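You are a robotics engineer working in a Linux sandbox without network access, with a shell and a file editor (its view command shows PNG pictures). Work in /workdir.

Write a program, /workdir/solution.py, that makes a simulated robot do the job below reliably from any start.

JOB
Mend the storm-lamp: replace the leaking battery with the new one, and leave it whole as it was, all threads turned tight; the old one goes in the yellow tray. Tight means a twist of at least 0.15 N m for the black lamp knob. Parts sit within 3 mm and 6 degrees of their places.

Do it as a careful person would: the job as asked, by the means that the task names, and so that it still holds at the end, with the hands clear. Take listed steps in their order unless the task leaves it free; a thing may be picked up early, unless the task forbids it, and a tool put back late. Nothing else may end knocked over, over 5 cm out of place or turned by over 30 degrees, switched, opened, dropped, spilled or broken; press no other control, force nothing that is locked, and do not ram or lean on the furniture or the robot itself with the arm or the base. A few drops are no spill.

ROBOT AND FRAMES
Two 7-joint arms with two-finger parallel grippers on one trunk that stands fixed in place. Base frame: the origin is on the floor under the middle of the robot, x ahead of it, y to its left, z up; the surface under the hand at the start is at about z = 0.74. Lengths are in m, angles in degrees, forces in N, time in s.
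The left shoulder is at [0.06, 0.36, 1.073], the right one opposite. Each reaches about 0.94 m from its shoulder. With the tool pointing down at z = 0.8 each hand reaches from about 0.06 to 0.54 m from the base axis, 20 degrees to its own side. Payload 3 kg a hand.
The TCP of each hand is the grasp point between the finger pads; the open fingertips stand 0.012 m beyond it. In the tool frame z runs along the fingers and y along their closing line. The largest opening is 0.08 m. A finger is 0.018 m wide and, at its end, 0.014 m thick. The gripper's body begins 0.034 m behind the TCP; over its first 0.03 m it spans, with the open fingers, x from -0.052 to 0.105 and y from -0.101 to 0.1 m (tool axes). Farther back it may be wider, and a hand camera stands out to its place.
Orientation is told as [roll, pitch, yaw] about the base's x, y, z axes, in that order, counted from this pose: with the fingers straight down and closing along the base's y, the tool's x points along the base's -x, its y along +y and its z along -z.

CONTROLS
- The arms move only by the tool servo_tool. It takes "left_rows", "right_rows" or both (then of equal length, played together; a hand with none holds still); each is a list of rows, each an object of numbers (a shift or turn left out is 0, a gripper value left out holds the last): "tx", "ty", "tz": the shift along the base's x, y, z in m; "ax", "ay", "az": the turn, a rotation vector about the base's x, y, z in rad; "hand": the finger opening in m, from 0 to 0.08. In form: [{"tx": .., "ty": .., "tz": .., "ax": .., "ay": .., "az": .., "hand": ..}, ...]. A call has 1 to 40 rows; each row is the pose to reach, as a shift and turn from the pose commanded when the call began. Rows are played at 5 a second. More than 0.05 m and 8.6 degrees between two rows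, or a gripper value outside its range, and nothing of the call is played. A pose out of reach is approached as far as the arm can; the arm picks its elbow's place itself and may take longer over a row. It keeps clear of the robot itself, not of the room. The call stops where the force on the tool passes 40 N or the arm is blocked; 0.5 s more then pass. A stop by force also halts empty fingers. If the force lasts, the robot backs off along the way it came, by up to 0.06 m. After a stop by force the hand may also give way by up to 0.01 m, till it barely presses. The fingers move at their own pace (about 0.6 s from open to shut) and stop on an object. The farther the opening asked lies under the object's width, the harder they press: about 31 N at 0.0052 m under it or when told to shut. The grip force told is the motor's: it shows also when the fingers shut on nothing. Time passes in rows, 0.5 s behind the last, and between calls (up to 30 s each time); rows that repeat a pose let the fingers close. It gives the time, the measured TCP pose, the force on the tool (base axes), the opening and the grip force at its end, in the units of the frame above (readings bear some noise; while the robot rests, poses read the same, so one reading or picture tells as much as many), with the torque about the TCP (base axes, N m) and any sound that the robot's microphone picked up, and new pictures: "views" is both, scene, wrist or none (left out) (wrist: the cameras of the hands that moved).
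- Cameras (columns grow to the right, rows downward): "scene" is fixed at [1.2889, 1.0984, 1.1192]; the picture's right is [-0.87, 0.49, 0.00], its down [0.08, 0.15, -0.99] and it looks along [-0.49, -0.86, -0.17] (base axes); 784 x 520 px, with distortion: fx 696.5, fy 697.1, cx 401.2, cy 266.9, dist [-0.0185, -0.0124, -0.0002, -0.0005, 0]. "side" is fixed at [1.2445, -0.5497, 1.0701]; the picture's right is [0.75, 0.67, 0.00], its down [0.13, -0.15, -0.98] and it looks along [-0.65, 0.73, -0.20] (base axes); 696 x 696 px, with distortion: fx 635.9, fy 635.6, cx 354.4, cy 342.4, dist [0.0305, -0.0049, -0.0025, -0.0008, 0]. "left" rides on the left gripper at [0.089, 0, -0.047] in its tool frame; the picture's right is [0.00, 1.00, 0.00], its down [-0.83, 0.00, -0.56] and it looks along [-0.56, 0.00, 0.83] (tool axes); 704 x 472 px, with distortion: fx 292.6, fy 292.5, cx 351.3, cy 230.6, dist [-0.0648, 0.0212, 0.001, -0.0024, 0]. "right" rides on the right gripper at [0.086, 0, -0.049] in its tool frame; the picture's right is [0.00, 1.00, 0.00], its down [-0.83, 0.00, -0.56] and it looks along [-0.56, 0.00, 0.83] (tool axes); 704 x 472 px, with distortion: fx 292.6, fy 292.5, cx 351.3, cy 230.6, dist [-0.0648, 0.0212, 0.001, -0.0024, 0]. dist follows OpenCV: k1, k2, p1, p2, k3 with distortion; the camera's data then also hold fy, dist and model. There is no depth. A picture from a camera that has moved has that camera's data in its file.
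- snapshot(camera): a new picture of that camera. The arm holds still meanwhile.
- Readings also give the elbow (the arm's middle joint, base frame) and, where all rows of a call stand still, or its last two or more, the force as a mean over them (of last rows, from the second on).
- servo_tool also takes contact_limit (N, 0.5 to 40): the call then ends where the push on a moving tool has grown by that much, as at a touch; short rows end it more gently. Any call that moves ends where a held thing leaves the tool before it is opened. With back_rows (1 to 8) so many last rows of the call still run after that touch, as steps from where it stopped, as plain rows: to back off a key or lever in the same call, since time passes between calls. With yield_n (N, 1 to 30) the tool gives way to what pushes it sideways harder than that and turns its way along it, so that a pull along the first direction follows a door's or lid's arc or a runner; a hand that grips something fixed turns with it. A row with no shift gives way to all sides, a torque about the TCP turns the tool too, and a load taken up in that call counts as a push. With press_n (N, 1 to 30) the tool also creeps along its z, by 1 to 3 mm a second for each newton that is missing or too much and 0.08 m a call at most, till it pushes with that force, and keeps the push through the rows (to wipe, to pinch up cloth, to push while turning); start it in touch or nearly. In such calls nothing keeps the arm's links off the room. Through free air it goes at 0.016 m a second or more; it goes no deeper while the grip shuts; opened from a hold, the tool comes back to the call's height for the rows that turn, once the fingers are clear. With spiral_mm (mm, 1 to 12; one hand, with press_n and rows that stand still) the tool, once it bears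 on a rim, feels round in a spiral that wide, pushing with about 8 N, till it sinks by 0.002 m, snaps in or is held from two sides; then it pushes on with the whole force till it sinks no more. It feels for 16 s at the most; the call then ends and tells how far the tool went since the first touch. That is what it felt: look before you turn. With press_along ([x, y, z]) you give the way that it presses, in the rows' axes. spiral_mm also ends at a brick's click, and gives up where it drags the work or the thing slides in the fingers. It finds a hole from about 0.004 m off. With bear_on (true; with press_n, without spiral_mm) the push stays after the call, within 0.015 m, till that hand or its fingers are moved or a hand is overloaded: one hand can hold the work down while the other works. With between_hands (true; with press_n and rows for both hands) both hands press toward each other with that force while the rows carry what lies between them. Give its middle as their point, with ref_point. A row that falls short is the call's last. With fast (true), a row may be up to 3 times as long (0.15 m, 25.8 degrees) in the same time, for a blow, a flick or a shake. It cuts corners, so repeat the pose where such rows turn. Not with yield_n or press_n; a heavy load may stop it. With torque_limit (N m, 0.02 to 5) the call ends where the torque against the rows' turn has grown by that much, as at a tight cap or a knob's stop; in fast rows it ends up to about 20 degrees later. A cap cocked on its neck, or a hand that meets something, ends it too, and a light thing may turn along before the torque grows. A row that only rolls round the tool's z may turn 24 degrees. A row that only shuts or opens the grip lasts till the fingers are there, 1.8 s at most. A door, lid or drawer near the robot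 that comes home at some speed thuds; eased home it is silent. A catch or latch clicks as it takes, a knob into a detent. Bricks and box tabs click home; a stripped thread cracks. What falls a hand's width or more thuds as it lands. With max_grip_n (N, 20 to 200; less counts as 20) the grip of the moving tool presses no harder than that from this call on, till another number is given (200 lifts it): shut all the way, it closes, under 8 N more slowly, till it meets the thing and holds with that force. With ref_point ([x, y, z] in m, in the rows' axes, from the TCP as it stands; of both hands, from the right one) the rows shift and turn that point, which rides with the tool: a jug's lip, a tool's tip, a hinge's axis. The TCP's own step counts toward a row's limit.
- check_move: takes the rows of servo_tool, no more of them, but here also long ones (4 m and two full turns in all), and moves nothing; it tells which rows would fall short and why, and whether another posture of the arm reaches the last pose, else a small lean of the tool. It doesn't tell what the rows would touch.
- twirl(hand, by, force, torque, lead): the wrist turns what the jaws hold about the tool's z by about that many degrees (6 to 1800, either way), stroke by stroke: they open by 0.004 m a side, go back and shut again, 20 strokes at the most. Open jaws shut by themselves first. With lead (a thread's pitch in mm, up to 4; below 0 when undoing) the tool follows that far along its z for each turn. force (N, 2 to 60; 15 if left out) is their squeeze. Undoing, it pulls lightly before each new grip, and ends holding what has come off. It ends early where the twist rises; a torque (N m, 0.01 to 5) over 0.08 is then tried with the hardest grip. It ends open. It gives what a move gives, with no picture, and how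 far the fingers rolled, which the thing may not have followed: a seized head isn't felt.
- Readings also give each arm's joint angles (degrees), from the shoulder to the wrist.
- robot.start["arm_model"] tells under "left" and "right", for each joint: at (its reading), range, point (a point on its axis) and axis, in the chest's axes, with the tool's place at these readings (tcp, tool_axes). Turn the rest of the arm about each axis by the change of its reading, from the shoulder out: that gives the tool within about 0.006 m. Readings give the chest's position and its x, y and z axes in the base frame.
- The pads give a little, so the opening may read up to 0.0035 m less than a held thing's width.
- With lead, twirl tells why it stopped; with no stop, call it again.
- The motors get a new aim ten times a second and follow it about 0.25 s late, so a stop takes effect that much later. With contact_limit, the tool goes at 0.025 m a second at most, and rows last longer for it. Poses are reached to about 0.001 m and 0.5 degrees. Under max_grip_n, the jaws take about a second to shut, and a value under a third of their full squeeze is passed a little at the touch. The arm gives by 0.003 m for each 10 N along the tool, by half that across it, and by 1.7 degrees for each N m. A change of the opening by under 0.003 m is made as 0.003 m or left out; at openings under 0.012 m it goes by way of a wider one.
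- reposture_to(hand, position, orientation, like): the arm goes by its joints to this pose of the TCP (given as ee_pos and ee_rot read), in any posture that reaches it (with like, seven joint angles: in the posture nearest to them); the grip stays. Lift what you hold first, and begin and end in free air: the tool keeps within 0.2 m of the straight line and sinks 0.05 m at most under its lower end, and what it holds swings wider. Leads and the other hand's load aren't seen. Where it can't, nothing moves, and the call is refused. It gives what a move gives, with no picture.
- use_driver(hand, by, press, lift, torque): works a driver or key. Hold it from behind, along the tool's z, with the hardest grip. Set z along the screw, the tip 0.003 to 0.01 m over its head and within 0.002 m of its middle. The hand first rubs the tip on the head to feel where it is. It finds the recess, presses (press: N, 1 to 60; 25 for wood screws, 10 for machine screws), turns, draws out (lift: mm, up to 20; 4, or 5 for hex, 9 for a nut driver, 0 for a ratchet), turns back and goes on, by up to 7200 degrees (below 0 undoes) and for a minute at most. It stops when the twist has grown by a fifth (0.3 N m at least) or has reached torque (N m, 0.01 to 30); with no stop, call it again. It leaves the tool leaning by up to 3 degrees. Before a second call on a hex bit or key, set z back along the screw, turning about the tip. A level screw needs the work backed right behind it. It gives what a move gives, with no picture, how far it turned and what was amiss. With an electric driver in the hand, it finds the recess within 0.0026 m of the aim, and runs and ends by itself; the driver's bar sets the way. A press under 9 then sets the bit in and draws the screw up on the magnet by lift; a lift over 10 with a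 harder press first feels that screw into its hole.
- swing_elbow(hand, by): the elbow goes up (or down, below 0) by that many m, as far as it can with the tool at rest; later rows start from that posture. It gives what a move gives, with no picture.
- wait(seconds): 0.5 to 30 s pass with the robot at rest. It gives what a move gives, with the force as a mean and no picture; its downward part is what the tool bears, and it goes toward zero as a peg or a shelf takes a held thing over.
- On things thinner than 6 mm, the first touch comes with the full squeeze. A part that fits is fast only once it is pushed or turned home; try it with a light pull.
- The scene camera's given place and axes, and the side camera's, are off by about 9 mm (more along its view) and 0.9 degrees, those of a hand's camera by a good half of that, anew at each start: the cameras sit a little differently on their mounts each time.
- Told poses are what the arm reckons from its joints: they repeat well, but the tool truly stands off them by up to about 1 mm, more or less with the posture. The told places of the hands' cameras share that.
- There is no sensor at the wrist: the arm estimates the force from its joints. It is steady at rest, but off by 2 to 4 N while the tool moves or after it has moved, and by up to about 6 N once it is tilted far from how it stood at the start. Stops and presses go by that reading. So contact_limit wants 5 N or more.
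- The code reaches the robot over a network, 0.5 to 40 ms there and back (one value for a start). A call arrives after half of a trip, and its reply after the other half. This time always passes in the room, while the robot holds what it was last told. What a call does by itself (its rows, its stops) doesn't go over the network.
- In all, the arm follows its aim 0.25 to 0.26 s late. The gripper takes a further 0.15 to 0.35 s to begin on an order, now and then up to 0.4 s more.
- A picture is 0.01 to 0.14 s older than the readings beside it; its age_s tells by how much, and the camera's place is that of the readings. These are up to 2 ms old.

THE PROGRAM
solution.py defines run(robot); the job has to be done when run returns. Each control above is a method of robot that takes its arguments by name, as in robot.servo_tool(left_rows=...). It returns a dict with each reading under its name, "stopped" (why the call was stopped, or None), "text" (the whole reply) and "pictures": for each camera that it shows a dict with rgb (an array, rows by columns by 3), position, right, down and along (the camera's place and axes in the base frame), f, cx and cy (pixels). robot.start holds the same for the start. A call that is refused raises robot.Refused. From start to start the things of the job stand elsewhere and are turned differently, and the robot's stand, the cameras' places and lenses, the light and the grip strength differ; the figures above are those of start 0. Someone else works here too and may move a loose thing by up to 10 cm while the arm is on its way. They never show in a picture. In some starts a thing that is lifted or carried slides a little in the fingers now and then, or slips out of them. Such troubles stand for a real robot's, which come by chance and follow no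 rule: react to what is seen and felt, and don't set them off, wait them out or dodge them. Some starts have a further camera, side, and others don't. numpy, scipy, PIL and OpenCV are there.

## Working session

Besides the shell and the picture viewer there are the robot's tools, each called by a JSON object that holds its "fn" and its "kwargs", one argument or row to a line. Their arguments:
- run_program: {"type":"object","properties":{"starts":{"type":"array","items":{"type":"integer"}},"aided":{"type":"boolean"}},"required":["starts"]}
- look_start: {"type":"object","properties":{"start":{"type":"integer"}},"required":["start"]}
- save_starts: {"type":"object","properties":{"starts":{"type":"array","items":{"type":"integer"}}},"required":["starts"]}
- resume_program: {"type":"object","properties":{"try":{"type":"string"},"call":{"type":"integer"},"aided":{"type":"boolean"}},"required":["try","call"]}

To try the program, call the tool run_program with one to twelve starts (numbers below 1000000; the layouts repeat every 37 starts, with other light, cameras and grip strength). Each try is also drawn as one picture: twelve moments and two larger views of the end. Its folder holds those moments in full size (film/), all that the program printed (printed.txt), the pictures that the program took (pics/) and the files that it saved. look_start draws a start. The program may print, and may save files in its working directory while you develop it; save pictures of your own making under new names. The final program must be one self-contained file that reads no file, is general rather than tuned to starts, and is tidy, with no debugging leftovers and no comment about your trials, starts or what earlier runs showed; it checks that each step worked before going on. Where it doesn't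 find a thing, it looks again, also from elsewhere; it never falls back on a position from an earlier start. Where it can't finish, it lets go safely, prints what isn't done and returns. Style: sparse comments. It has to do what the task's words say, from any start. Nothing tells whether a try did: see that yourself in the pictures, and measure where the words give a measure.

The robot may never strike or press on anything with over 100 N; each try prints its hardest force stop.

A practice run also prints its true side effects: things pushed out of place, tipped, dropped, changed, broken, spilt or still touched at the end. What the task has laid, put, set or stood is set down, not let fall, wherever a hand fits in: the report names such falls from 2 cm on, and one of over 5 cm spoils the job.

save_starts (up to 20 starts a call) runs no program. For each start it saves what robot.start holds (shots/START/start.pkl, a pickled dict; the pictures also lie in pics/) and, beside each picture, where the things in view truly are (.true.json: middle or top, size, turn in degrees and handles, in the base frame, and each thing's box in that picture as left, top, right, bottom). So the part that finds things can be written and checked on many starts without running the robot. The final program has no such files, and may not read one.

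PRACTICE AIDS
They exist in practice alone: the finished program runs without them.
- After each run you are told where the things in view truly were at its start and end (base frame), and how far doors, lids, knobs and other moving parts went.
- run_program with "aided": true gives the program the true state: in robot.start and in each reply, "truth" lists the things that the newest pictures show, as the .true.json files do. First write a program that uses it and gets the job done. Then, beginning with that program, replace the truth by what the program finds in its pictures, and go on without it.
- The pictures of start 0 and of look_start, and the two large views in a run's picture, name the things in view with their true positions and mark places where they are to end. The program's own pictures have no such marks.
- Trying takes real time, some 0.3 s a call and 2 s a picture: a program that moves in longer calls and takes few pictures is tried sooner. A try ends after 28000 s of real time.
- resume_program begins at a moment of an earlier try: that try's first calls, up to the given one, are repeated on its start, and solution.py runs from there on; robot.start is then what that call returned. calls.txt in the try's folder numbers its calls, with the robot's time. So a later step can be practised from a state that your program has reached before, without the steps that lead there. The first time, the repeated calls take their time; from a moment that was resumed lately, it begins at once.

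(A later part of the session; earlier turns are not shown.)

```bash
cd /workdir && sed -n 1,75p src/30_arm.py; echo ------; cat src/40_vision.py
```

```text
# ---------------------------------------------------------------- arms

UPPER_ARM = np.array([0.0825, 0, 0.316])
FOREARM = np.array([-0.0825, 0, 0.384])
WRIST = np.array([-0.088, 0, 0.207])
LIMITS = np.array([[-164, 164], [-99, 99], [-164, 164], [28, 170], [-164, 164], [-33, 155], [-209, 119]], float)

FINGER_ROOM = 0.022
REST_ANGLE = 35

# Collision spheres (x, y, z, radius): on the upper arm, at the elbow, on the forearm, at the wrist, on the hand.
LINK_SPHERES = [np.array(s, float) for s in (
    [(0, 0, 0.2, 0.065), (0.03, 0, 0.26, 0.07)],
    [(0, -0.055, 0, 0.062), (0, 0.055, 0, 0.062), (-0.045, 0, 0.04, 0.07)],
    [(0, 0, -0.3, 0.065), (0, 0, -0.25, 0.063), (0, 0, -0.2, 0.056), (0, 0.03, -0.15, 0.054),
     (0, 0.055, -0.1, 0.054), (0, 0.07, -0.05, 0.056), (0, 0.073, 0, 0.06), (0, 0, 0, 0.058)],
    [(-0.045, 0, 0, 0.055), (-0.088, 0, -0.02, 0.055), (-0.088, 0, 0.04, 0.05), (-0.088, 0, 0.08, 0.058)])]
HAND_SPHERES = np.array(
    [(0, y, z, 0.028) for y in (-0.076, -0.04, 0, 0.04, 0.076) for z in (-0.06, -0.082)]
    + [(0.096, 0, -0.065, 0.019), (0.06, 0, -0.08, 0.012), (-0.038, 0, -0.063, 0.022), (-0.038, 0, -0.085, 0.022)])


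class Kinematics:
    def __init__(self, side, chest):
        left = side == "left"
        self.shoulder = np.asarray(chest) + [0.06, 0.36 if left else -0.36, 0]
        self.signs = np.array([-1, 1, -1, 1, -1, 1, -1.0]) if left else np.ones(7)
        self.mirror = np.array([1, -1 if left else 1, 1])

    def chain(self, q):
        """The links' orientations, and the places of elbow, wrist and TCP."""
        q = q * self.signs
        F = list(itertools.accumulate((rot(axis, q[..., i]) for i, axis in enumerate("zyzyzyz")), np.matmul))
        elbow = self.shoulder + F[2] @ UPPER_ARM
        wrist = elbow + F[3] @ FOREARM
        return F, elbow, wrist, wrist + F[5] @ WRIST

    def solve(self, T, step=5.0):
        """All postures that reach T, sampled along the last joint."""
        q7 = np.arange(LIMITS[6, 0] + 6, LIMITS[6, 1] - 5, step) * self.signs[6]
        R6 = T[:3, :3] @ rot("z", -q7)
        v = T[:3, 3] - R6 @ WRIST - self.shoulder
        bend = (np.sum(v * v, -1) - UPPER_ARM @ UPPER_ARM - FOREARM @ FOREARM) / (2 * norm(UPPER_ARM) * norm(FOREARM))
        q4 = np.degrees(np.arccos(np.clip(bend, -1, 1)) + np.arctan2(UPPER_ARM[0], UPPER_ARM[2])
                        - np.arctan2(FOREARM[0], FOREARM[2]))
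        v4 = FOREARM + rot("y", -q4) @ UPPER_ARM
        v6 = np.einsum("nji,nj->ni", R6, v)
        ratio = v4[:, 2] / np.hypot(v6[:, 0], v6[:, 2])
        found = []
        for branch in (1, -1):
            q6 = np.degrees(branch * np.arccos(np.clip(ratio, -1, 1)) - np.arctan2(v6[:, 0], v6[:, 2]))
            q6 = (q6 + 90) % 360 - 90
            v5 = np.einsum("nij,nj->ni", rot("y", q6), v6)
            q5 = wrap(np.degrees(np.arctan2(v4[:, 1], v4[:, 0]) - np.arctan2(v5[:, 1], v5[:, 0])))
            M = R6 @ rot("y", -q6) @ rot("z", -q5) @ rot("y", -q4)
            flip = np.where(M[:, 0, 2] >= 0, 1.0, -1.0)
            q1 = np.degrees(np.arctan2(flip * M[:, 1, 2], flip * M[:, 0, 2]))
            q2 = flip * np.degrees(np.arccos(np.clip(M[:, 2, 2], -1, 1)))
            q3 = np.degrees(np.arctan2(flip * M[:, 2, 1], -flip * M[:, 2, 0]))
            q = np.stack([q1, q2, q3, q4, q5, q6, q7], -1) * self.signs
            found.append(q[(bend < 1) & (abs(ratio) < 1) & (self.slack(q) > 5)])
        return np.concatenate(found)

    def follow(self, q, T):
        """Where the servo, which moves the joints as little as it can, takes postures q; and which get there."""
        for _ in range(3):
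            F, elbow, wrist, tcp = self.chain(q)
            axes = np.stack([F[i][..., 1 if i % 2 else 2] for i in range(7)], 1) * self.signs[:, None]
            pivots = np.stack([self.shoulder + 0 * tcp] * 3 + [elbow, wrist, wrist, tcp], 1)
            J = np.concatenate([np.cross(axes, tcp[:, None] - pivots), axes], -1)
            miss = np.hstack([T[:3, 3] - tcp, rotvec(T[:3, :3] @ F[6].swapaxes(1, 2))])
            q = q + np.degrees(J @ np.linalg.solve(J.swapaxes(1, 2) @ J + 1e-6 * np.eye(6), miss[..., None]))[..., 0]
        return q, norm(miss) < 0.002

------

# ---------------------------------------------------------------- vision

def ramp(value, low, high):
    return np.clip((value - low) / (high - low), 0, 1)


def likeness(rgb, colour, light):
    """How well colours fit a thing's colour, from 0 to 1; light is the table's brightness."""
    r, g, b = np.moveaxis(rgb, -1, 0)
    total = r + g + b + 0.04
    hue = (g - b) / np.maximum(r - b, 1e-3)
    if colour == "red":
        return ramp((r - g) / total, 0.09, 0.16) * ramp(hue, 0.36, 0.24)
    if colour == "blue":
        return ramp((b - r) / total, 0.1, 0.2)
    if colour == "yellow":
        return ramp((g - b) / total, 0.14, 0.22) * ramp(hue, 0.58, 0.68)
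    if colour == "wood":
        return ramp((r - b) / total, 0.09, 0.14) * ramp((r - b) / total, 0.36, 0.3) * ramp(hue, 0.4, 0.5)
    if colour == "dark":
        return ramp(total / (3 * light), 0.62, 0.45) * ramp(np.ptp(rgb, axis=-1) / total, 0.2, 0.12)
    return np.ones_like(r)


MOUNT_SPREAD = np.array([0.004, 0.004, 0.009, 0.008, 0.008, 0.008])
FINGER = [ConvexHull(p).equations for p in (
    block(0.009, 0.007, -0.009, 0.012, y=0.007),
    np.vstack([block(0.009, 0.005, -0.009, -0.004, y=0.011), block(0.011, 0.009, -0.04, -0.034, y=0.024)]))]


class View:
    """A picture from a hand's camera."""

    def __init__(self, picture, arm):
        self.arm, self.tool, self.opening = arm, arm.pose, arm.opening
        self.rgb = cv2.GaussianBlur(np.asarray(picture["rgb"], np.float32) / 255, (0, 0), 0.6)
        self.told = pose(picture["position"], rotmat(rotvec(np.array([picture[k] for k in ("right", "down", "along")]).T)))
        self.focal = np.array([picture["f"], picture.get("fy", picture["f"])])
        self.centre = np.array([picture["cx"], picture["cy"]])
        self.lens = picture.get("dist", [0] * 5)
        self.light = np.percentile(self.rgb[::8, ::8].mean(-1), 75)

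    @property
    def camera(self):
        return self.told @ self.arm.mount

    def project(self, points):
        """Pixels of the points, and which of them lie in the picture."""
        c = apply(inverse(self.camera), points)
        x, y = np.moveaxis(np.clip(c[..., :2] / np.maximum(c[..., 2:], 1e-6), -2, 2), -1, 0)
        k1, k2, p1, p2, k3 = self.lens
        r2 = x * x + y * y
        gain = 1 + r2 * (k1 + r2 * (k2 + r2 * k3))
        uv = np.stack([x * gain + 2 * p1 * x * y + p2 * (r2 + 2 * x * x),
                       y * gain + 2 * p2 * x * y + p1 * (r2 + 2 * y * y)], -1) * self.focal + self.centre
        size = np.array(self.rgb.shape[1::-1])
        return uv, (c[..., 2] > 0.02) & (r2 < 2.6) & np.all((uv > 4) & (uv < size - 5), -1)

    def sample(self, uv, image=None):
        image = self.rgb if image is None else image
        return cv2.remap(image, uv.astype(np.float32), None, cv2.INTER_LINEAR, borderMode=cv2.BORDER_REPLICATE)

    def clear(self, points, bodies, own=None):
        """Which points neither the fingers nor the bodies hide."""
        eye = self.camera[:3, 3]
        hidden = np.zeros(points.shape[:-1], bool)
        in_tool, eye_in_tool = apply(inverse(self.tool), points), apply(inverse(self.tool), eye)
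        for side, planes in itertools.product((1, -1), FINGER):
            p, e = (v * [1, side, 1] - [0, self.opening / 2, 0] for v in (in_tool, eye_in_tool))
            hidden |= blocked(planes, p, e, self.arm.doubt)
        for body in bodies:
            if body is not own or body.name != "globe":
                for planes in body.shape.planes:
                    hidden |= blocked(planes, body.local(points), body.local(eye), -0.0004 if body is own else 0.0007)
        return ~hidden

    def unobstructed(self, plane, scene):
        """For a level grid: where the line of sight runs down to the table without meeting anything known."""
        eye, coarse = self.camera[:3, 3], plane[1::3, 1::3]
        ends = eye + (coarse - eye) * (eye[2] - TABLE) / np.maximum(eye[2] - coarse[..., 2:], 0.01)
        clear = np.pad(self.clear(ends, scene).repeat(3, 0).repeat(3, 1), (0, 1), mode="edge")
        return clear[:plane.shape[0], :plane.shape[1]] & self.project(plane)[1]

    def flatten(self, plane, colour, scene):
        """The picture, or its likeness to a colour, laid on a level grid; and where that is in plain sight."""
        image = 0.3 * likeness(self.rgb, colour, self.light) if colour else self.rgb
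        blur = 0.5 * norm(plane[1, 0] - plane[0, 0]) * self.focal[0] / max(self.camera[2, 3] - plane[0, 0, 2], 0.08)
        flat = self.sample(self.project(plane)[0], cv2.GaussianBlur(image.astype(np.float32), (0, 0), blur))
        return np.atleast_3d(flat), self.unobstructed(plane, scene)

    def edges(self, body, others, reach):
        """For the body's visible edge points: their place, and the picture's edges within reach pixels across them."""
        eye = self.camera[:3, 3]
        points, along, inner = body.shape.outline(body.local(eye), 5 * norm(eye - body.pose[:3, 3]) / self.focal[0])
        points, along, inner = apply(body.pose, points), along @ body.pose[:3, :3].T, apply(body.pose, inner)
        uv, inside = self.project(points)
        keep = inside & self.clear(points, [body] + others, body)
        if not keep.any():
            return None
        points, along, inner, uv = points[keep], along[keep], inner[keep], uv[keep]
        tangent = unit(self.project(points + 1e-4 * along)[0] - uv)
        normal = tangent[:, ::-1] * [1, -1]
        normal *= np.sign(np.sum(normal * (uv - self.project(points + 0.02 * (inner - points))[0]), -1) + 1e-12)[:, None]
        steps = np.arange(-reach - 4, reach + 5)
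        line = uv[:, None] + steps[:, None] * normal[:, None]
        colours = np.mean([self.sample(line + k * tangent[:, None]) for k in (-1.6, 0, 1.6)], 0)
        slope = norm(colours[:, 2:] - colours[:, :-2]) / 2
        before, here, after = slope[:, 2:-4], slope[:, 3:-3], slope[:, 4:-2]
        place = steps[4:-4] + 0.5 * (before - after) / np.minimum(before - 2 * here + after, -1e-6)
        fits = likeness(colours, body.shape.colour, self.light)[:, 1:-7]
        fits[norm(body.local(points)[:, :2]) < body.shape.core] = 1
        weight = ((here > before) & (here >= after)) * here ** 2 / (here ** 2 + 0.02 ** 2) * (0.25 + 0.75 * fits)
        c = apply(inverse(self.camera), points)
        pull = np.column_stack([normal, -np.sum(normal * c[:, :2], -1) / c[:, 2]]) * self.focal[0] / c[:, 2:]
        return points, c, pull, np.clip(place, -reach - 1, reach + 1), weight


def twist(vector, about=np.zeros(3)):
    R = rotmat(vector[3:])
    return pose(about - R @ about + vector[:3], R)


def fit(bodies, views, scene, freedom, reach=14, axes=np.eye(3), calibrate=False):
    """Move the bodies as one till their edges lie on those in the views; tell how many points match, and their share.

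    freedom: how far they may shift (m) along the axes and turn (degrees) about them.
    calibrate: also correct the mount of the views' camera.
    """
    arm = views[0].arm
    spread = np.r_[freedom[:3], np.radians(freedom[3:]), MOUNT_SPREAD * calibrate]
    total = np.r_[np.zeros(6), arm.mount[:3, 3], rotvec(arm.mount[:3, :3])] / np.where(spread > 0, spread, np.inf)
    scene = [b for b in scene if b.name not in [own.name for own in bodies]] + bodies
    match = np.zeros(0)
    for span in sorted({reach, max(reach * 2 // 3, 3), max(reach // 3, 3), 3}, reverse=True) + [2]:
        middle = apply(bodies[0].pose, bodies[0].shape.height / 2 * UP)
        rows = []
        for view, body in itertools.product(views, bodies):
            found = view.edges(body, [b for b in scene if b is not body], span)
            if found:
                points, c, pull, place, weight = found
                world_pull = pull @ view.camera[:3, :3].T
                rows.append((np.hstack([world_pull @ axes, np.cross(points - middle, world_pull) @ axes,
                                        -pull, -np.cross(c, pull)]) * spread, place, weight))
        if not rows:
            return 0.0, 0.0
        J, place, weight = (np.vstack(column) for column in zip(*rows))
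        step = np.zeros(12)
        for width in np.geomspace(max(span / 2, 1), max(span / 4, 0.8), 8):
            vote = weight * np.exp(-0.5 * ((place - (J @ step)[:, None]) / width) ** 2)
            match = vote.sum(1)
            aim = (vote * place).sum(1) / np.maximum(match, 1e-9)
            trust = match / (match + 0.25) / (1.5 + 0.5 * width) ** 2
            step = np.linalg.solve(J.T @ (J * trust[:, None]) + np.eye(12), J.T @ (trust * aim) - total)
        total += step
        move = step * spread
        for body in bodies:
            body.pose = twist(np.r_[axes @ move[:3], axes @ move[3:6]], middle) @ body.pose
        arm.mount = arm.mount @ twist(move[6:])
    match = np.minimum(match / 0.6, 1)
    return match.sum(), match.mean()


def candidates(name, rest, views, scene, area, cell, count):
    """Likely poses in an area of a thing that lies as rest, from its level edges and red spots in flattened views."""
    shape = SHAPES[name]
    pad = int(norm(apply(rest, shape.corners)[:, :2]).max() / cell) + 2
    grid = level_grid(area[0] - pad * cell, area[1] + pad * cell, cell, 0)
    points, along, levels = shape.level_edges(rest, 1.5 * cell)
    template = []
    for z in np.unique(levels):
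        field = 0
        for view in views:
            flat, seen = view.flatten(grid + z * UP, shape.colour, scene)
            slope = np.gradient(flat, axis=0) + 1j * np.gradient(flat, axis=1)
            field = field + seen * (slope ** 2).sum(-1) / ((abs(slope) ** 2).sum(-1) + 0.025 ** 2)
        field = ndimage.gaussian_filter(field, 0.8)
        template += [(p, -field * (t[0] - 1j * t[1]) ** 2, 2) for p, t in zip(points[levels == z], along[levels == z])]
    for p in apply(rest, np.reshape(shape.spots, (-1, 3))):
        reds = [view.flatten(grid + p[2] * UP, "red", scene) for view in views]
        template.append((p, 20 * ndimage.gaussian_filter(sum(flat[..., 0] * seen for flat, seen in reds), 0.8), 0))
    span = 180 if shape.spots or shape.rims and name != "globe" else 90
    yaws = np.arange(-span, span, np.clip(90 * cell / shape.radius, 3, 12))
    yaws = [0] if shape.rims and abs(rest[2, 2]) > 0.99 else yaws
    scores = np.zeros((len(yaws), grid.shape[0] - 2 * pad, grid.shape[1] - 2 * pad))
    for (score, yaw), (p, field, folds) in itertools.product(zip(scores, yaws), template):
        i, j = pad + np.round((rot("z", yaw) @ p)[:2] / cell).astype(int)
        score += (field[i:i + score.shape[0], j:j + score.shape[1]] * np.exp(-1j * folds * np.radians(yaw))).real
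    peaks = np.argwhere((scores == ndimage.maximum_filter(scores, 5, mode=("wrap", "nearest", "nearest"))) & (scores > 0))
    peaks = peaks[np.argsort(-scores[tuple(peaks.T)])[:count]]
    return [pose(grid[i + pad, j + pad], rot("z", yaws[k])) @ rest for k, i, j in peaks]


VOLTAGE_PRINT = [[(-3.8, -4.3), (-3.8, 4.1), (-8.5, -2), (-2.3, -2)], [(2, 4.1), (5, -4.3), (8.2, 4.1)]]


def print_match(battery, view):
    """How well the "4 V" on a battery's top matches, if it reads along the battery's x."""
    cell = 0.0005
    top = apply(battery.pose, level_grid((-0.013, -0.009), (0.013, 0.009), cell, battery.shape.height))
    uv, inside = view.project(top)
    if not np.all(inside & view.clear(top, [battery], battery)):
        return 0.0
    strokes = np.zeros((43, 27), np.float32)
    for line in VOLTAGE_PRINT:
        cv2.polylines(strokes, [np.round(np.array(line)[:, ::-1] / 1000 / cell + [13, 21]).astype(np.int32)], False, 1, 2)
    strokes = cv2.GaussianBlur(strokes, (0, 0), 1.3)
    return cv2.matchTemplate(view.sample(uv)[..., 0].copy(), strokes, cv2.TM_CCOEFF_NORMED).max()


def plainness(view, scene):
    """For each pixel, whether it has the colour of the bare table."""
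    grid = level_grid((0.5, -0.5), (1.0, 0.5), 0.01, TABLE)
    usual = np.median(view.sample(view.project(grid)[0])[view.unobstructed(grid, scene)], 0)
    relative = cv2.GaussianBlur(view.rgb, (0, 0), 1) / usual
    level = relative.mean(-1)
    return ((np.ptp(relative, axis=-1) < 0.17 * level + 0.03) & (level > 0.42)).astype(np.uint8)


def map_table(world, views):
    """Find where the table is bare, and carve out the heaps of whatever else lies on it."""
    scene = list(world.bodies.values())
    grid = level_grid(world.LOW, world.HIGH, world.CELL, TABLE)
    masks = [plainness(view, scene) for view in views]

    def votes(z, grow):
        seen = np.array([view.unobstructed(grid + z * UP, scene) for view in views])
        plain = [view.sample(view.project(grid + z * UP)[0], cv2.erode(mask, np.ones((grow, grow), np.uint8)))
                 for view, mask in zip(views, masks)]
        return seen.sum(0), (seen * plain).sum(0)

    seen, plain = votes(0, 1)
    patches = ndimage.label(ndimage.binary_opening((plain >= 2) & (plain >= 0.6 * seen), iterations=2))[0]
    bare = patches == np.argmax(np.bincount(patches.ravel())[1:]) + 1
    top = cv2.fillConvexPoly(np.zeros(bare.shape, np.uint8), cv2.convexHull(np.argwhere(bare)[:, ::-1].astype(np.int32)), 1)
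    known = np.min([body.distance(grid) for body in scene], 0) < 0.02
    layers = [ndimage.binary_erosion(top, iterations=2) & (seen >= 2) & (plain <= 0.2 * seen) & ~known]
    for z in np.arange(1, 30) * world.CELL:
        seen, plain = votes(z, 3) if layers[-1].any() else (0, 0)
        layers.append(ndimage.binary_opening(layers[-1] & (seen >= 1) & (plain == 0)))
    world.room = (ndimage.distance_transform_edt(bare) - 0.5) * world.CELL
    world.inland = ndimage.distance_transform_edt(top) * world.CELL
    world.heaps = (ndimage.distance_transform_edt(~np.stack(layers, -1)) - 1) * world.CELL if layers[1].any() else None
    world.floor = TABLE
```

```bash
cd /workdir && cat src/50_scene.py
```

```text
# ---------------------------------------------------------------- keeping track of things

FIXED = (0, 0, 0, 0, 0, 0)
SLIDING = (0.01, 0.01, 0, 0, 0, 0)
TURNING = (0.01, 0.01, 0, 0, 0, 5)
ROCKING = (0.01, 0.01, 0.004, 8, 8, 5)
LOW_FLOORS = (("base", 0.028), ("base", 0.035), ("board", 0.008), ("tray", TRAY_FLOOR))
CAMERA, CAMERA_AXIS = np.array([0.088, 0, -0.048]), np.array([-0.56, 0, 0.83])
TABLE_AREA = np.array([(0.3, -0.7), (1.15, 0.7)])
# Places, yaws and leans from which a hand sees its half of the table.
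SURVEYS = [[((0.66, 0.1, 1.17), -20, 5), ((0.7, 0.42, 1.17), -40, 15), ((0.42, 0.44, 1.2), 0, 0)],
           [((0.5, 0.12, 1.2), 20, 0), ((0.72, 0.25, 1.15), -70, 10), ((0.55, 0.5, 1.2), 30, 10)]]


def around(point, reach):
    return point + [[-reach], [reach]]


class Scene(World):
    """The world as the hands' cameras find it. The stack tells what sits on the lamp's base, and where."""

    def __init__(self, robot):
        super().__init__()
        self.arms = [Arm(robot, side, self) for side in ("left", "right")]
        self.stack = dict(SEATS)

    def use(self, arm):
        """Let one arm work and the other rest."""
        if arm is not self.arm:
            self.arm.rest()
            self.arm = arm
        return arm

    def closest(self, name):
        return min(self.arms, key=lambda arm: norm(arm.kin.shoulder[:2] - self.bodies[name].xy))

    @property
    def lamp(self):
        return [self.bodies[name] for name in ("base", *self.stack)]

    def group(self, body):
        """The thing with all that moves along with it."""
        return self.lamp if body.name in ("base", *self.stack) else [body]

    def restack(self):
        for name, seat in self.stack.items():
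            self.bodies[name].pose = self.bodies["base"].pose @ seat

    def stack_up(self, body):
        self.stack[body.name] = inverse(self.bodies["base"].pose) @ body.pose

    # ---- in given pictures

    def best_fit(self, group, starts, views, reach, least):
        """Fit the group from each start (its first body's pose, a freedom, a weight); keep the best if it is good."""
        scene = self.others(*[body.name for body in group])
        found = []
        for T, freedom, weight in starts:
            copies = [Body(body.name, T @ inverse(group[0].pose) @ body.pose) for body in group]
            count, share = fit(copies, views, scene, freedom, reach)
            found.append((count * share * weight, share, copies))
        score, share, copies = max(found, key=lambda f: f[0], default=(0, 0, None))
        if score < 8 or share < least:
            return False
        for body, copy in zip(group, copies):
            body.pose = copy.pose
        return True

    def locate(self, body, views, area=None):
        """Find a thing in an area, or about where it was; of the lamp, all that is on its base."""
        known, group = area is None, self.group(body)
        first, key = group[0], max(group, key=lambda b: (b.shape.radius > 0.04, b.pose[2, 3]))
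        seat, stands = inverse(first.pose) @ key.pose, tilt(first.pose) < 45
        rest = upright(0, 0, heading(first.pose)) @ seat if stands else first.pose
        cell = np.clip(key.shape.radius / 10, 0.002 if known else 0.004, 0.008)
        found = candidates(key.name, shifted(rest, -rest[:3, 3] * [1, 1, 0]), views, self.others(*[b.name for b in group]),
                           around(body.xy, 0.13) if known else area, cell, 1 if body.name == "leaflet" else 3)
        poses = [T @ inverse(seat) for T in found]
        freedom = SLIDING if group[-1].shape.rims and stands else TURNING
        starts = [(T, freedom, 1) for T in poses]
        if known:
            poses.append(first.pose)
            starts.append((first.pose, SLIDING if group[-1].name == "pocket" else freedom, 1.15))
        if first.name == "new battery" and stands and "board" in self.bodies:
            rocked = [pose((0, 0, 0.005), rot(axis, by)) for axis in "xy" for by in (15, -15)]
            for T in poses:
                if self.bodies["board"].distance(T[:3, 3]) < 0.03:
                    T = upright(*T[:2, 3], heading(T))
                    starts += [(raised(T, 0.008), TURNING, 1)] + [(T @ R, ROCKING, 0.85) for R in rocked]
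        faint = len(views) > 2 or first.name == "globe"
        return self.best_fit(group, starts, views, 14 if known else 8, 0.3 if faint else 0.42)

    def locate_fallen(self, body, views, area):
        """Find a loose thing in an area however it lies: on the table, on something low, or on its seat."""
        floors = [(0, area, self.others(body.name))]
        floors += [(z, around(self.bodies[name].xy, 0.05), []) for name, z in LOW_FLOORS
                   if name in self.bodies and np.all((self.bodies[name].xy > area[0]) & (self.bodies[name].xy < area[1]))]
        cell = np.clip(body.shape.radius / 10, 0.002 if np.ptp(area, axis=0).max() < 0.5 else 0.004, 0.008)
        seat = self.bodies["base"].pose @ self.seat(body.name)
        poses = [(T, 1) for rest in body.shape.rests for z, where, scene in floors
                 for T in candidates(body.name, raised(rest, TABLE + z), views, scene, where, cell, 3)] + [(seat, 1.15)]
        starts = [(T, TURNING, weight) for T, weight in poses]
        starts += [(T, ROCKING, 0.85 * weight) for T, weight in poses if self.may_lean(body, T)]
        if not self.best_fit([body], starts, views, 12, 0.3):
            return False
        if self.may_lean(body, body.pose):
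            middle = apply(body.pose, body.shape.height / 2 * UP)
            rocked = [twist(np.r_[0, 0, 0, 0.3 * axis], middle) @ body.pose for axis in circle(6)]
            self.best_fit([body], [(body.pose, FIXED, 1)] + [(T, ROCKING, 0.85) for T in rocked], views, 12, 0.3)
        shift, angle = (0.02, 20) if body.name in SEATS else (0.004, 8)
        if apart(body.pose, seat) < shift and tilt(body.pose) < angle:
            self.stack_up(body)
        if body.name == "new battery":
            self.read_print(body, views)
        return True

    def may_lean(self, body, T):
        return self.distance(apply(T, body.shape.skin), ("table", body.name)).min() < 0.008

    def seat(self, name):
        """Where a loose part rests on the base; the knob, before it is screwed on."""
        if name in SEATS:
            return raised(SEATS[name], THREAD if name == "knob" else 0)
        return self.stack.get("pocket", POCKET)

    def confirm(self, body, view):
        """Whether a thing still stands where it was last seen."""
        group = self.group(body)
        return self.best_fit(group, [(group[0].pose, (0.001, 0.001, 0, 0, 0, 0), 1)], [view], 8, 0.28)

    def discover(self, name, views):
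        """Look for a thing anywhere on the table, and keep it if it is there."""
        fresh = {name: pose(), **(self.stack if name == "base" else {})}
        self.bodies.update({n: Body(n, upright(0, 0) @ seat) for n, seat in fresh.items()})
        if self.locate(self.bodies[name], views, TABLE_AREA):
            return True
        for n in fresh:
            del self.bodies[n]
        return False

    def check_hold(self, arm, view):
        """See how the held thing sits in the fingers; tell how far it has slid down."""
        body, across = arm.held, arm.pose[:3, 1]
        axes = np.column_stack([np.cross(across, UP), across, UP])
        found = []
        for slide in (0, 0.007, 0.014, 0.021, 0.028):
            copy = Body(body.name, raised(body.pose, -slide))
            count, share = fit([copy], [view], self.others(body.name), (0.003, 0.0007, 0.003, 0.7, 3, 0), 14, axes)
            found.append((share * np.sqrt(count) * (0.85 if slide else 1), share, copy.pose))
        _, share, T = max(found, key=lambda f: f[0])
        if share < 0.4:
            return 0.0
        slide, body.pose, arm.in_hand = body.pose[2, 3] - T[2, 3], T, inverse(arm.pose) @ T
        return slide

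    def read_print(self, battery, views):
        """Turn a battery's frame so that the print is on its top and reads along x, as it does outward in the pocket."""
        flips = [battery.pose] + [battery.pose @ battery.shape.half_turn(axis) for axis in "zxy"]
        scores = [max(print_match(Body(battery.name, T), view) for view in views) for T in flips]
        if max(scores) > 0.6:
            battery.pose = flips[np.argmax(scores)]
        elif len(views) > 1 and max(scores) < 0.45 and tilt(battery.pose) < 45:
            battery.pose = flips[2]

    def find_pocket(self, view):
        """Find on which side of the rod the old battery stands."""
        base, battery = self.bodies["base"], Body("old battery", self.bodies["base"].pose)
        scores = {}
        for yaw in range(0, 360, 6):
            battery.pose = base.pose @ turned(pose(), yaw) @ POCKET
            found = view.edges(battery, self.others(), 2)
            scores[yaw] = np.minimum(found[4].sum(1), 1).sum() if found else 0
        likely = sorted(scores, key=scores.get)[-6:]
        if not self.best_fit([battery], [(base.pose @ turned(pose(), yaw) @ POCKET, (0.001, 0.001, 0, 0, 0, 3), 1)
                                         for yaw in likely], [view], 5, 0.42):
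            return False
        for name in ("pocket", "old battery"):
            self.bodies[name] = Body(name, battery.pose)
            self.stack[name] = turned(pose(), heading(battery.pose) - heading(base.pose)) @ POCKET
        self.restack()
        return True

    def knob_lift(self, view):
        """Find the lamp anew, and tell how far the knob stands over its seat."""
        knob = self.bodies["knob"]
        if not self.locate(knob, [view]):
            raise Trouble("the lamp is not under the hand")
        fit([knob], [view], self.others(), (0, 0, 0.004, 0, 0, 0), 8)
        self.stack_up(knob)
        return self.stack["knob"][2, 3] - SEATS["knob"][2, 3]

    def lamp_rise(self, view, lift):
        """How far the lamp has come along with a lift of the hand."""
        found = []
        for z in (0, lift):
            copies = [Body(body.name, raised(body.pose, z)) for body in self.lamp]
            found.append((fit(copies, [view], self.others(), (0.001, 0.001, 0.003, 0, 0, 0), 6), copies[0].pose[2, 3]))
        return max(found)[1] - TABLE

    # ---- with new pictures

    def survey(self, places):
        """Pictures of the whole table."""
        views = []
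        for arm in [self.arm] if self.arm.held else sorted(self.arms, key=lambda arm: arm is not self.arm):
            for (x, y, z), yaw, lean in places:
                self.use(arm).travel([pose((x, y * arm.outward, z), tool(yaw * arm.outward, lean))])
                views.append(arm.look())
        return views

    def find(self, name, views):
        """Find a thing for the first time, if need be in further pictures, which are added to the views."""
        if not self.discover(name, views):
            views += self.survey(SURVEYS[1])
            if not self.discover(name, views):
                raise Trouble(f"the {name} is not to be seen")

    def look_around(self, point):
        """Pictures of a point on the table from above and from three sides, as far as the arm gets there."""
        arm, views, point = self.arm, [], np.r_[point, TABLE]
        inward = unit((arm.kin.shoulder - point) * [1, 1, 0])
        for way in (UP, *(UP + 0.65 * rot("z", side) @ inward for side in (110, 0, -110))):
            options = []
            for yaw, lean, height in itertools.product(range(0, 360, 30), (0, 25), (0.24, 0.33)):
                R = tool(yaw, lean)
                aim = -unit(way) @ R @ CAMERA_AXIS
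                if aim > 0.85:
                    T = pose(point + height * way - R @ CAMERA, R)
                    options.append((arm.cost([T]) + 2 * height - aim, T))
            cost, T = min(options, key=lambda option: option[0])
            if cost < np.inf:
                arm.travel([T])
                views.append(arm.look())
        return views

    def search(self, body):
        """Find a thing that is not where it was: near there, or else anywhere on the table."""
        arm = self.arm
        locate = self.locate_fallen if len(body.shape.rests) > 1 and body.name not in self.stack else self.locate
        for places in (None, *SURVEYS):
            if places is None or locate(body, self.survey(places), TABLE_AREA):
                self.use(arm if arm.held or places is None else self.closest(body.name))
                views = self.look_around(body.xy)
                if views and locate(body, views, around(body.xy, 0.2)):
                    self.use(arm)
                    return
        raise Trouble(f"the {body.name} is not to be seen")

    def track(self, body, view):
        """Bring a thing's pose up to date; tell how far it had moved, or infinity if the hand left to find it."""
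        before = body.pose
        if self.locate(body, [view]):
            return apart(before, body.pose)
        self.arm.rise_to(max(TABLE + 0.13, self.arm.pose[2, 3] + 0.03))
        self.search(body)
        return np.inf
```

```bash
cd /workdir && sed -n 1,300p src/60_job.py
```

```text
# ---------------------------------------------------------------- grips and places

# rest: how the thing stands on its place when it is put down with this grip. sequel: a grip to leave room for there.
Grip = namedtuple("Grip", "pose width force cost rest sequel", defaults=[np.eye(4), None])
# The height at which a thing is taken, its widths there, and the squeeze.
HANDLES = {"knob": (0.017, [0.028], 200), "hood": (0.0338, [0.03], 200), "globe": (0.06, [0.058], 20),
           "housing": (0.076, [0.024], 200), "base": (0.168, [0.006], 200),
           "old battery": (0.021, [0.04, 0.026], 200), "new battery": (0.021, [0.04, 0.026], 200)}
ALL_ROUND = range(-180, 180, 10)
END_GRIPS = [Grip(pose(0.017 * UP, rot("z", yaw) @ rot("x", side) @ tool(0)), 0.034, 200, 0)
             for yaw in ALL_ROUND for side in (90, -90)]
# How low the hand can go over the table, and how far it can lean there.
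LOWEST_GRIP, LEANS = 0.018, (-31, 50)
AS_IT_LIES = 3


def grips_on(name, leans):
    height, widths, force = HANDLES[name]
    return [Grip(pose(height * UP, tool(yaw, lean)), width, force, abs(lean - leans[0]) / (60 if len(widths) == 1 else 200))
            for lean in leans for yaw, width in zip(range(0, 360, 15 if len(widths) == 1 else 90), itertools.cycle(widths))]


def depths(body, at, width):
    """Poses from at backward in which the pads hold a thing, while fingertips and palm stay off it."""
    spheres = np.vstack([HAND_SPHERES, [(x, side * (width / 2 + 0.003), 0.012, 0) for x in (0.009, -0.009) for side in (1, -1)]])
    for back in (0, 0.004, 0.009, 0.014):
        T = at @ pose(-back * UP)
        if back and body.distance(apply(T, np.array([0, 0.3 * width, 0.007]))) > -0.001:
            break
        if np.all(body.distance(apply(T, spheres[:, :3])) > spheres[:, 3]):
            yield back, T


def righting_grips(body):
    """Grips from above on a thing however it lies.

    A turn about the closing line stands it up, or nearer to that; failing that, it is moved as it lies.
    """
    shape, grips, lowest = body.shape, [], max(body.foot, TABLE) + LOWEST_GRIP
    ends = [pose()] + [shape.half_turn("x")] * (body.name in ("globe", "old battery"))
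    for end, grip in itertools.product(ends, grips_on(body.name, ALL_ROUND) + END_GRIPS * bool(shape.boxes)):
        at, own = body.pose @ end @ grip.pose, lean_of(grip.pose)
        if abs(at[2, 1]) > 0.5 or not -50 < lean_of(at) < 56:
            continue
        slant = np.clip(own, *LEANS) - own
        if abs(slant) < max(23, tilt(body.pose @ end) - 70) and abs(grip.pose[2, 1]) < 0.5:
            rest, cost = shape.lying(rotmat(np.radians(slant) * grip.pose[:3, 1]) @ end[:3, :3]), abs(slant) / 50
        else:
            rest, cost = shape.lying(body.pose[:3, :3]), AS_IT_LIES
        for back, T in depths(body, raised(at, max(lowest - at[2, 3], 0)), grip.width):
            held = inverse(body.pose) @ T
            grips.append(grip._replace(pose=held, cost=cost + 40 * back + abs(lean_of(at)) / 150 + abs(at[2, 1]),
                                       rest=raised(rest, max(LOWEST_GRIP - (rest @ held)[2, 3], 0))))
    best = min(grips, key=lambda grip: grip.cost + 9 * (lean_of(body.pose @ grip.pose) < LEANS[0]), default=None)
    return [grip._replace(sequel=best) if grip.cost >= AS_IT_LIES else grip for grip in grips]


TOP_GRIPS = grips_on("new battery", [0, 15, -15, 30, -30, 45])
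POCKET_GRIP = Grip(pose((0.003, 0, 0.026), tool(180, -35)), 0.04, 200, 0)
# Grips that keep the hand off the rod.
GRIPS = {"knob": grips_on("knob", [0, 8, -8, 24]), "hood": grips_on("hood", [0, 12, -12]), "globe": grips_on("globe", [38]),
         "housing": grips_on("housing", [38]), "base": grips_on("base", [0, 8, -8]),
         "old battery": [POCKET_GRIP], "new battery": [POCKET_GRIP]}
# How far a held part stays over the rod, and from how far back the camera sees the lamp past it.
OVER_ROD = {"knob": (0.012, 0.0), "hood": (0.012, 0.04), "globe": (0.025, 0.05), "housing": (0.025, 0.09)}
NUDGES = ([pose()] * 3 + [pose(p) for p in 0.0015 * circle(4)] + [turned(pose(), yaw) for yaw in (3, -3)]
          + [pose(p) for p in 0.003 * circle(6)])


class Place(namedtuple("Place", "T support rise back sweep cost", defaults=[None, 0.06, 0.0, 0, 0.0])):
    """Where a thing stands. The hand comes from back behind it, sinks by rise, and may then roll by sweep."""

    @property
    def pose(self):
        return self.support.pose @ self.T if self.support else self.T

    def line(self, grip):
        at = self.pose @ grip
        above = shifted(at, self.rise * unit(UP - at[2, 1] * at[:3, 1]))
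        rolled = [turned(at, self.sweep * k / 3) for k in (1, 2, 3) if self.sweep]
        return [shifted(above, -self.back * unit(at[:3, 0] * [1, 1, 0])), above, at] + rolled


class Handler:
    """Takes things and puts them down."""

    def __init__(self, robot):
        self.scene = Scene(robot)
        self.things, self.stack = self.scene.bodies, self.scene.stack

    def on_lamp(self, name, T, cost=0.0):
        """The place of a part that sits at T on the base."""
        if name in OVER_ROD:
            over, back = OVER_ROD[name]
            return Place(T, self.things["base"], max(ROD_TOP + over - T[2, 3], 0.019), back, cost=cost)
        rise, back = (0.04, 0) if name == "base" else (0.1, -0.045)
        return Place(T, self.things["base"], rise, back, cost=cost)

    def place_of(self, name, sweep=0):
        if name not in ("base", *self.stack):
            return Place(pose(), self.things[name])
        return self.on_lamp(name, self.stack.get(name, pose()), -abs(sweep) / 400)._replace(sweep=sweep)

    def is_lamp(self, place):
        return place.support is self.things["base"]

    def skip(self, name, place):
        return ("table", name, "base", *self.stack) if self.is_lamp(place) else ("table", name)

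    def effort(self, arm, name, place, grip):
        return place.cost + arm.cost(place.line(grip.pose), self.skip(name, place), min(grip.width + FINGER_ROOM, 0.08))

    def best_place(self, arm, name, grip, places, most=np.inf):
        """The least effort below most with which a gripped thing goes on one of the places, and that place."""
        choice = None
        for tried, place in enumerate(sorted(places, key=lambda place: place.cost)):
            if place.cost + 0.15 + 0.002 * tried >= most:
                break
            place = place._replace(T=place.T @ grip.rest)
            effort = self.effort(arm, name, place, grip)
            if effort < most and grip.sequel:
                effort += self.effort(arm, name, place, grip.sequel) - place.cost
            if effort < most:
                most, choice = effort, place
        return most, choice

    def plan(self, arm, name, grips, places=None, sweeps=(0,)):
        """The best grip, the way to take the thing with it, and the best of the places to put it."""
        picks, least = [], np.inf
        ways = itertools.product(grips, [self.place_of(name, sweep) for sweep in sweeps])
        for grip, here in sorted(ways, key=lambda way: way[0].cost + way[1].cost):
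            if places is not None or grip.cost + here.cost + 0.1 < least:
                picks.append((grip.cost + self.effort(arm, name, here, grip), grip, here))
                least = min(least, picks[-1][0])
        picks = sorted((pick for pick in picks if pick[0] < np.inf), key=lambda pick: pick[0])
        if picks and places is None:
            return (*picks[0][1:], None)
        best, choice = np.inf, None
        for rank, (spent, grip, here) in enumerate(picks):
            effort, there = self.best_place(arm, name, grip, places[:20000 // len(picks)], best - spent - 0.02 * rank)
            if there:
                best, choice = spent + effort, (grip, here, there)
        if choice is None:
            raise Trouble(f"the {arm.side} arm can't move the {name} where it has to go",
                          None if name in ("base", *self.stack) else self.things[name])
        return choice

    def seize(self, name, grips, places=lambda: None, sweeps=(0,)):
        """Shut the fingers on a thing; tell the grip, the way back from it and the place chosen for it."""
        arm, body = self.scene.arm, self.things[name]
        lay = tilt(body.pose)
        for attempt in range(6):
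            grip, here, there = self.plan(arm, name, grips, places(), sweeps)
            opening = min(grip.width + FINGER_ROOM, 0.08)
            arm.set_fingers(opening)
            arm.travel(here.line(grip.pose), self.skip(name, here), opening)
            before, view = body.pose, arm.look()
            moved = self.scene.track(body, view)
            if name == "new battery" and name not in self.stack:
                self.scene.read_print(body, [view])
            if abs(tilt(body.pose) - lay) > 30:
                break
            if moved > 0.015 or askew(before, body.pose) > 10:
                continue
            _, above, at = here.line(grip.pose)[:3]
            arm.glide(above)
            if arm.feel_way(at) and (self.scene.confirm(body, arm.look()) or attempt and moved < 0.002):
                arm.feel_way(here.pose @ grip.pose)
                if arm.grasp(grip.width, grip.force):
                    return grip, here, there
                arm.set_fingers(opening)
            self.withdraw(here)
        raise Trouble(f"the {name} could not be gripped", None if name in ("base", *self.stack) else body)

    def withdraw(self, place):
        """Leave a place by the way that leads to it."""
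        arm = self.scene.arm
        back, above, _ = Place(arm.pose, None, place.rise, place.back).line(pose())
        if not arm.feel_way(above, limit=12) and apart(arm.pose, above) > 0.006:
            raise Trouble(f"the {arm.side} hand is caught on its way up")
        if place.back < 0:
            arm.glide(back)

    def lift(self, body, grip, place):
        """Lift a gripped thing clear; put it down again if it sticks or the lamp comes along."""
        arm, start, seat = self.scene.arm, self.scene.arm.pose, self.stack.pop(body.name, None)
        arm.hold(body, grip)
        try:
            if seat is not None and body.name in ("knob", "old battery"):
                arm.feel_way(raised(start, 0.008), 0.002, limit=15)
                if arm.touching or self.scene.lamp_rise(arm.look(), 0.007) > 0.003:
                    raise Trouble(f"the {body.name} does not come off")
            self.withdraw(place._replace(rise=start[2, 3] + place.rise - arm.pose[2, 3]))
        except Trouble:
            if arm.held:
                arm.feel_way(start, 0.002)
                arm.release()
                if seat is not None:
                    self.stack[body.name] = seat
                    self.scene.restack()
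            raise
        slide = self.scene.check_hold(arm, arm.look())
        if slide > 0.004:
            arm.rise_to(arm.pose[2, 3] + slide)

    def way_to(self, place, nudge=np.eye(4)):
        """The held thing's way to a place: on the lamp as it is seen to sit in the hand, elsewhere only raised by its slide."""
        arm = self.scene.arm
        if self.is_lamp(place):
            return place.line(nudge @ inverse(arm.in_hand))
        meant, actual = (Body(arm.held.name, T) for T in (place.pose, place.pose @ arm.grip.pose @ arm.in_hand))
        return [raised(T, max(meant.foot - actual.foot, 0)) for T in place.line(arm.grip.pose)]

    def lower(self, place):
        """Bring the held thing down on its place, feeling for it and trying again beside a miss."""
        arm, body = self.scene.arm, self.scene.arm.held
        for nudge in NUDGES if self.is_lamp(place) else NUDGES[:3]:
            arm.travel(self.way_to(place), self.skip(body.name, place))
            view = arm.look()
            slide = self.scene.check_hold(arm, view)
            if place.support and self.scene.track(place.support, view) > 0.015:
                continue
            if slide > 0.004:
                arm.rise_to(arm.pose[2, 3] + slide)
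            _, above, at = self.way_to(place, nudge)[:3]
            arm.glide(above)
            if arm.feel_way(raised(at, 0.012)):
                arm.feel_way(raised(at, -0.001), 0.002)
            if arm.pose[2, 3] - at[2, 3] < (0.003 if self.is_lamp(place) else 0.008):
                return
            self.withdraw(place._replace(rise=above[2, 3] - arm.pose[2, 3]))
        self.scene.shun(place.pose[:2, 3])
        raise Trouble(f"the {body.name} does not go into its place")

    def put(self, place):
        arm, body = self.scene.arm, self.scene.arm.held
        self.lower(place)
        arm.release()
        body.pose = place.pose
        if self.is_lamp(place):
            self.scene.stack_up(body)
        self.withdraw(place)
        if tilt(body.pose) > 1:
            self.scene.search(body)
        else:
            self.scene.track(body, arm.look())

    def transfer(self, arm, name, grips, places):
        self.scene.use(arm)
        grip, here, there = self.seize(name, grips, places)
        self.lift(self.things[name], grip, here)
        self.put(there)


# ---------------------------------------------------------------- the job

MOST_TURNS, LEAST_TWIST, TWIST_NOISE = 14, 0.17, 0.1
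SWEEPS = (270, 180, 120)
TRIES = 4


class Job(Handler):
    def __init__(self, robot):
        super().__init__(robot)
        self.start = robot.start
        self.near = self.astray = None
        self.reserved = np.zeros((0, 4))

    # ---- where things go meanwhile

    def table_places(self, name, arms, reserved=()):
        spots, cost = self.scene.free_spots(self.things[name], reserved)
        reach = np.max([norm(spots[:, :2] - arm.kin.shoulder[:2]) for arm in arms], 0)
        cost += 0.8 * norm(spots[:, :2] - self.things["base"].xy) + 3 * np.maximum(reach - 0.7, 0)
        return [Place(pose(spots[i], rot("z", yaw)), cost=cost[i])
                for i in np.argsort(cost)[:150] for yaw in range(0, 360, 45)]

    def parking(self, name):
        return self.table_places(name, [self.near, self.scene.arm], self.reserved if name in SEATS else ())

    def choose_bench(self, name, *ends):
        """A place where a battery changes between the grip for the pocket and a grip from above, to or from the ends."""
        arms = [self.near, *map(self.scene.closest, ends)]
        best, bench = np.inf, None
        for tried, place in enumerate(self.table_places(name, arms)):
            if place.cost + 0.4 + 0.001 * tried >= best:
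                break
            total = self.effort(self.near, name, place, POCKET_GRIP)
            for arm in dict.fromkeys(arms):
                least = np.inf
                for grip in TOP_GRIPS:
                    if total + grip.cost < best and grip.cost + 0.2 < least:
                        least = min(least, grip.cost + self.effort(arm, name, place, grip) - place.cost)
                total += least
            if total < best:
                best, bench = total, place
        if bench is None:
            raise Trouble("there is no room on the table to hand the batteries over")
```

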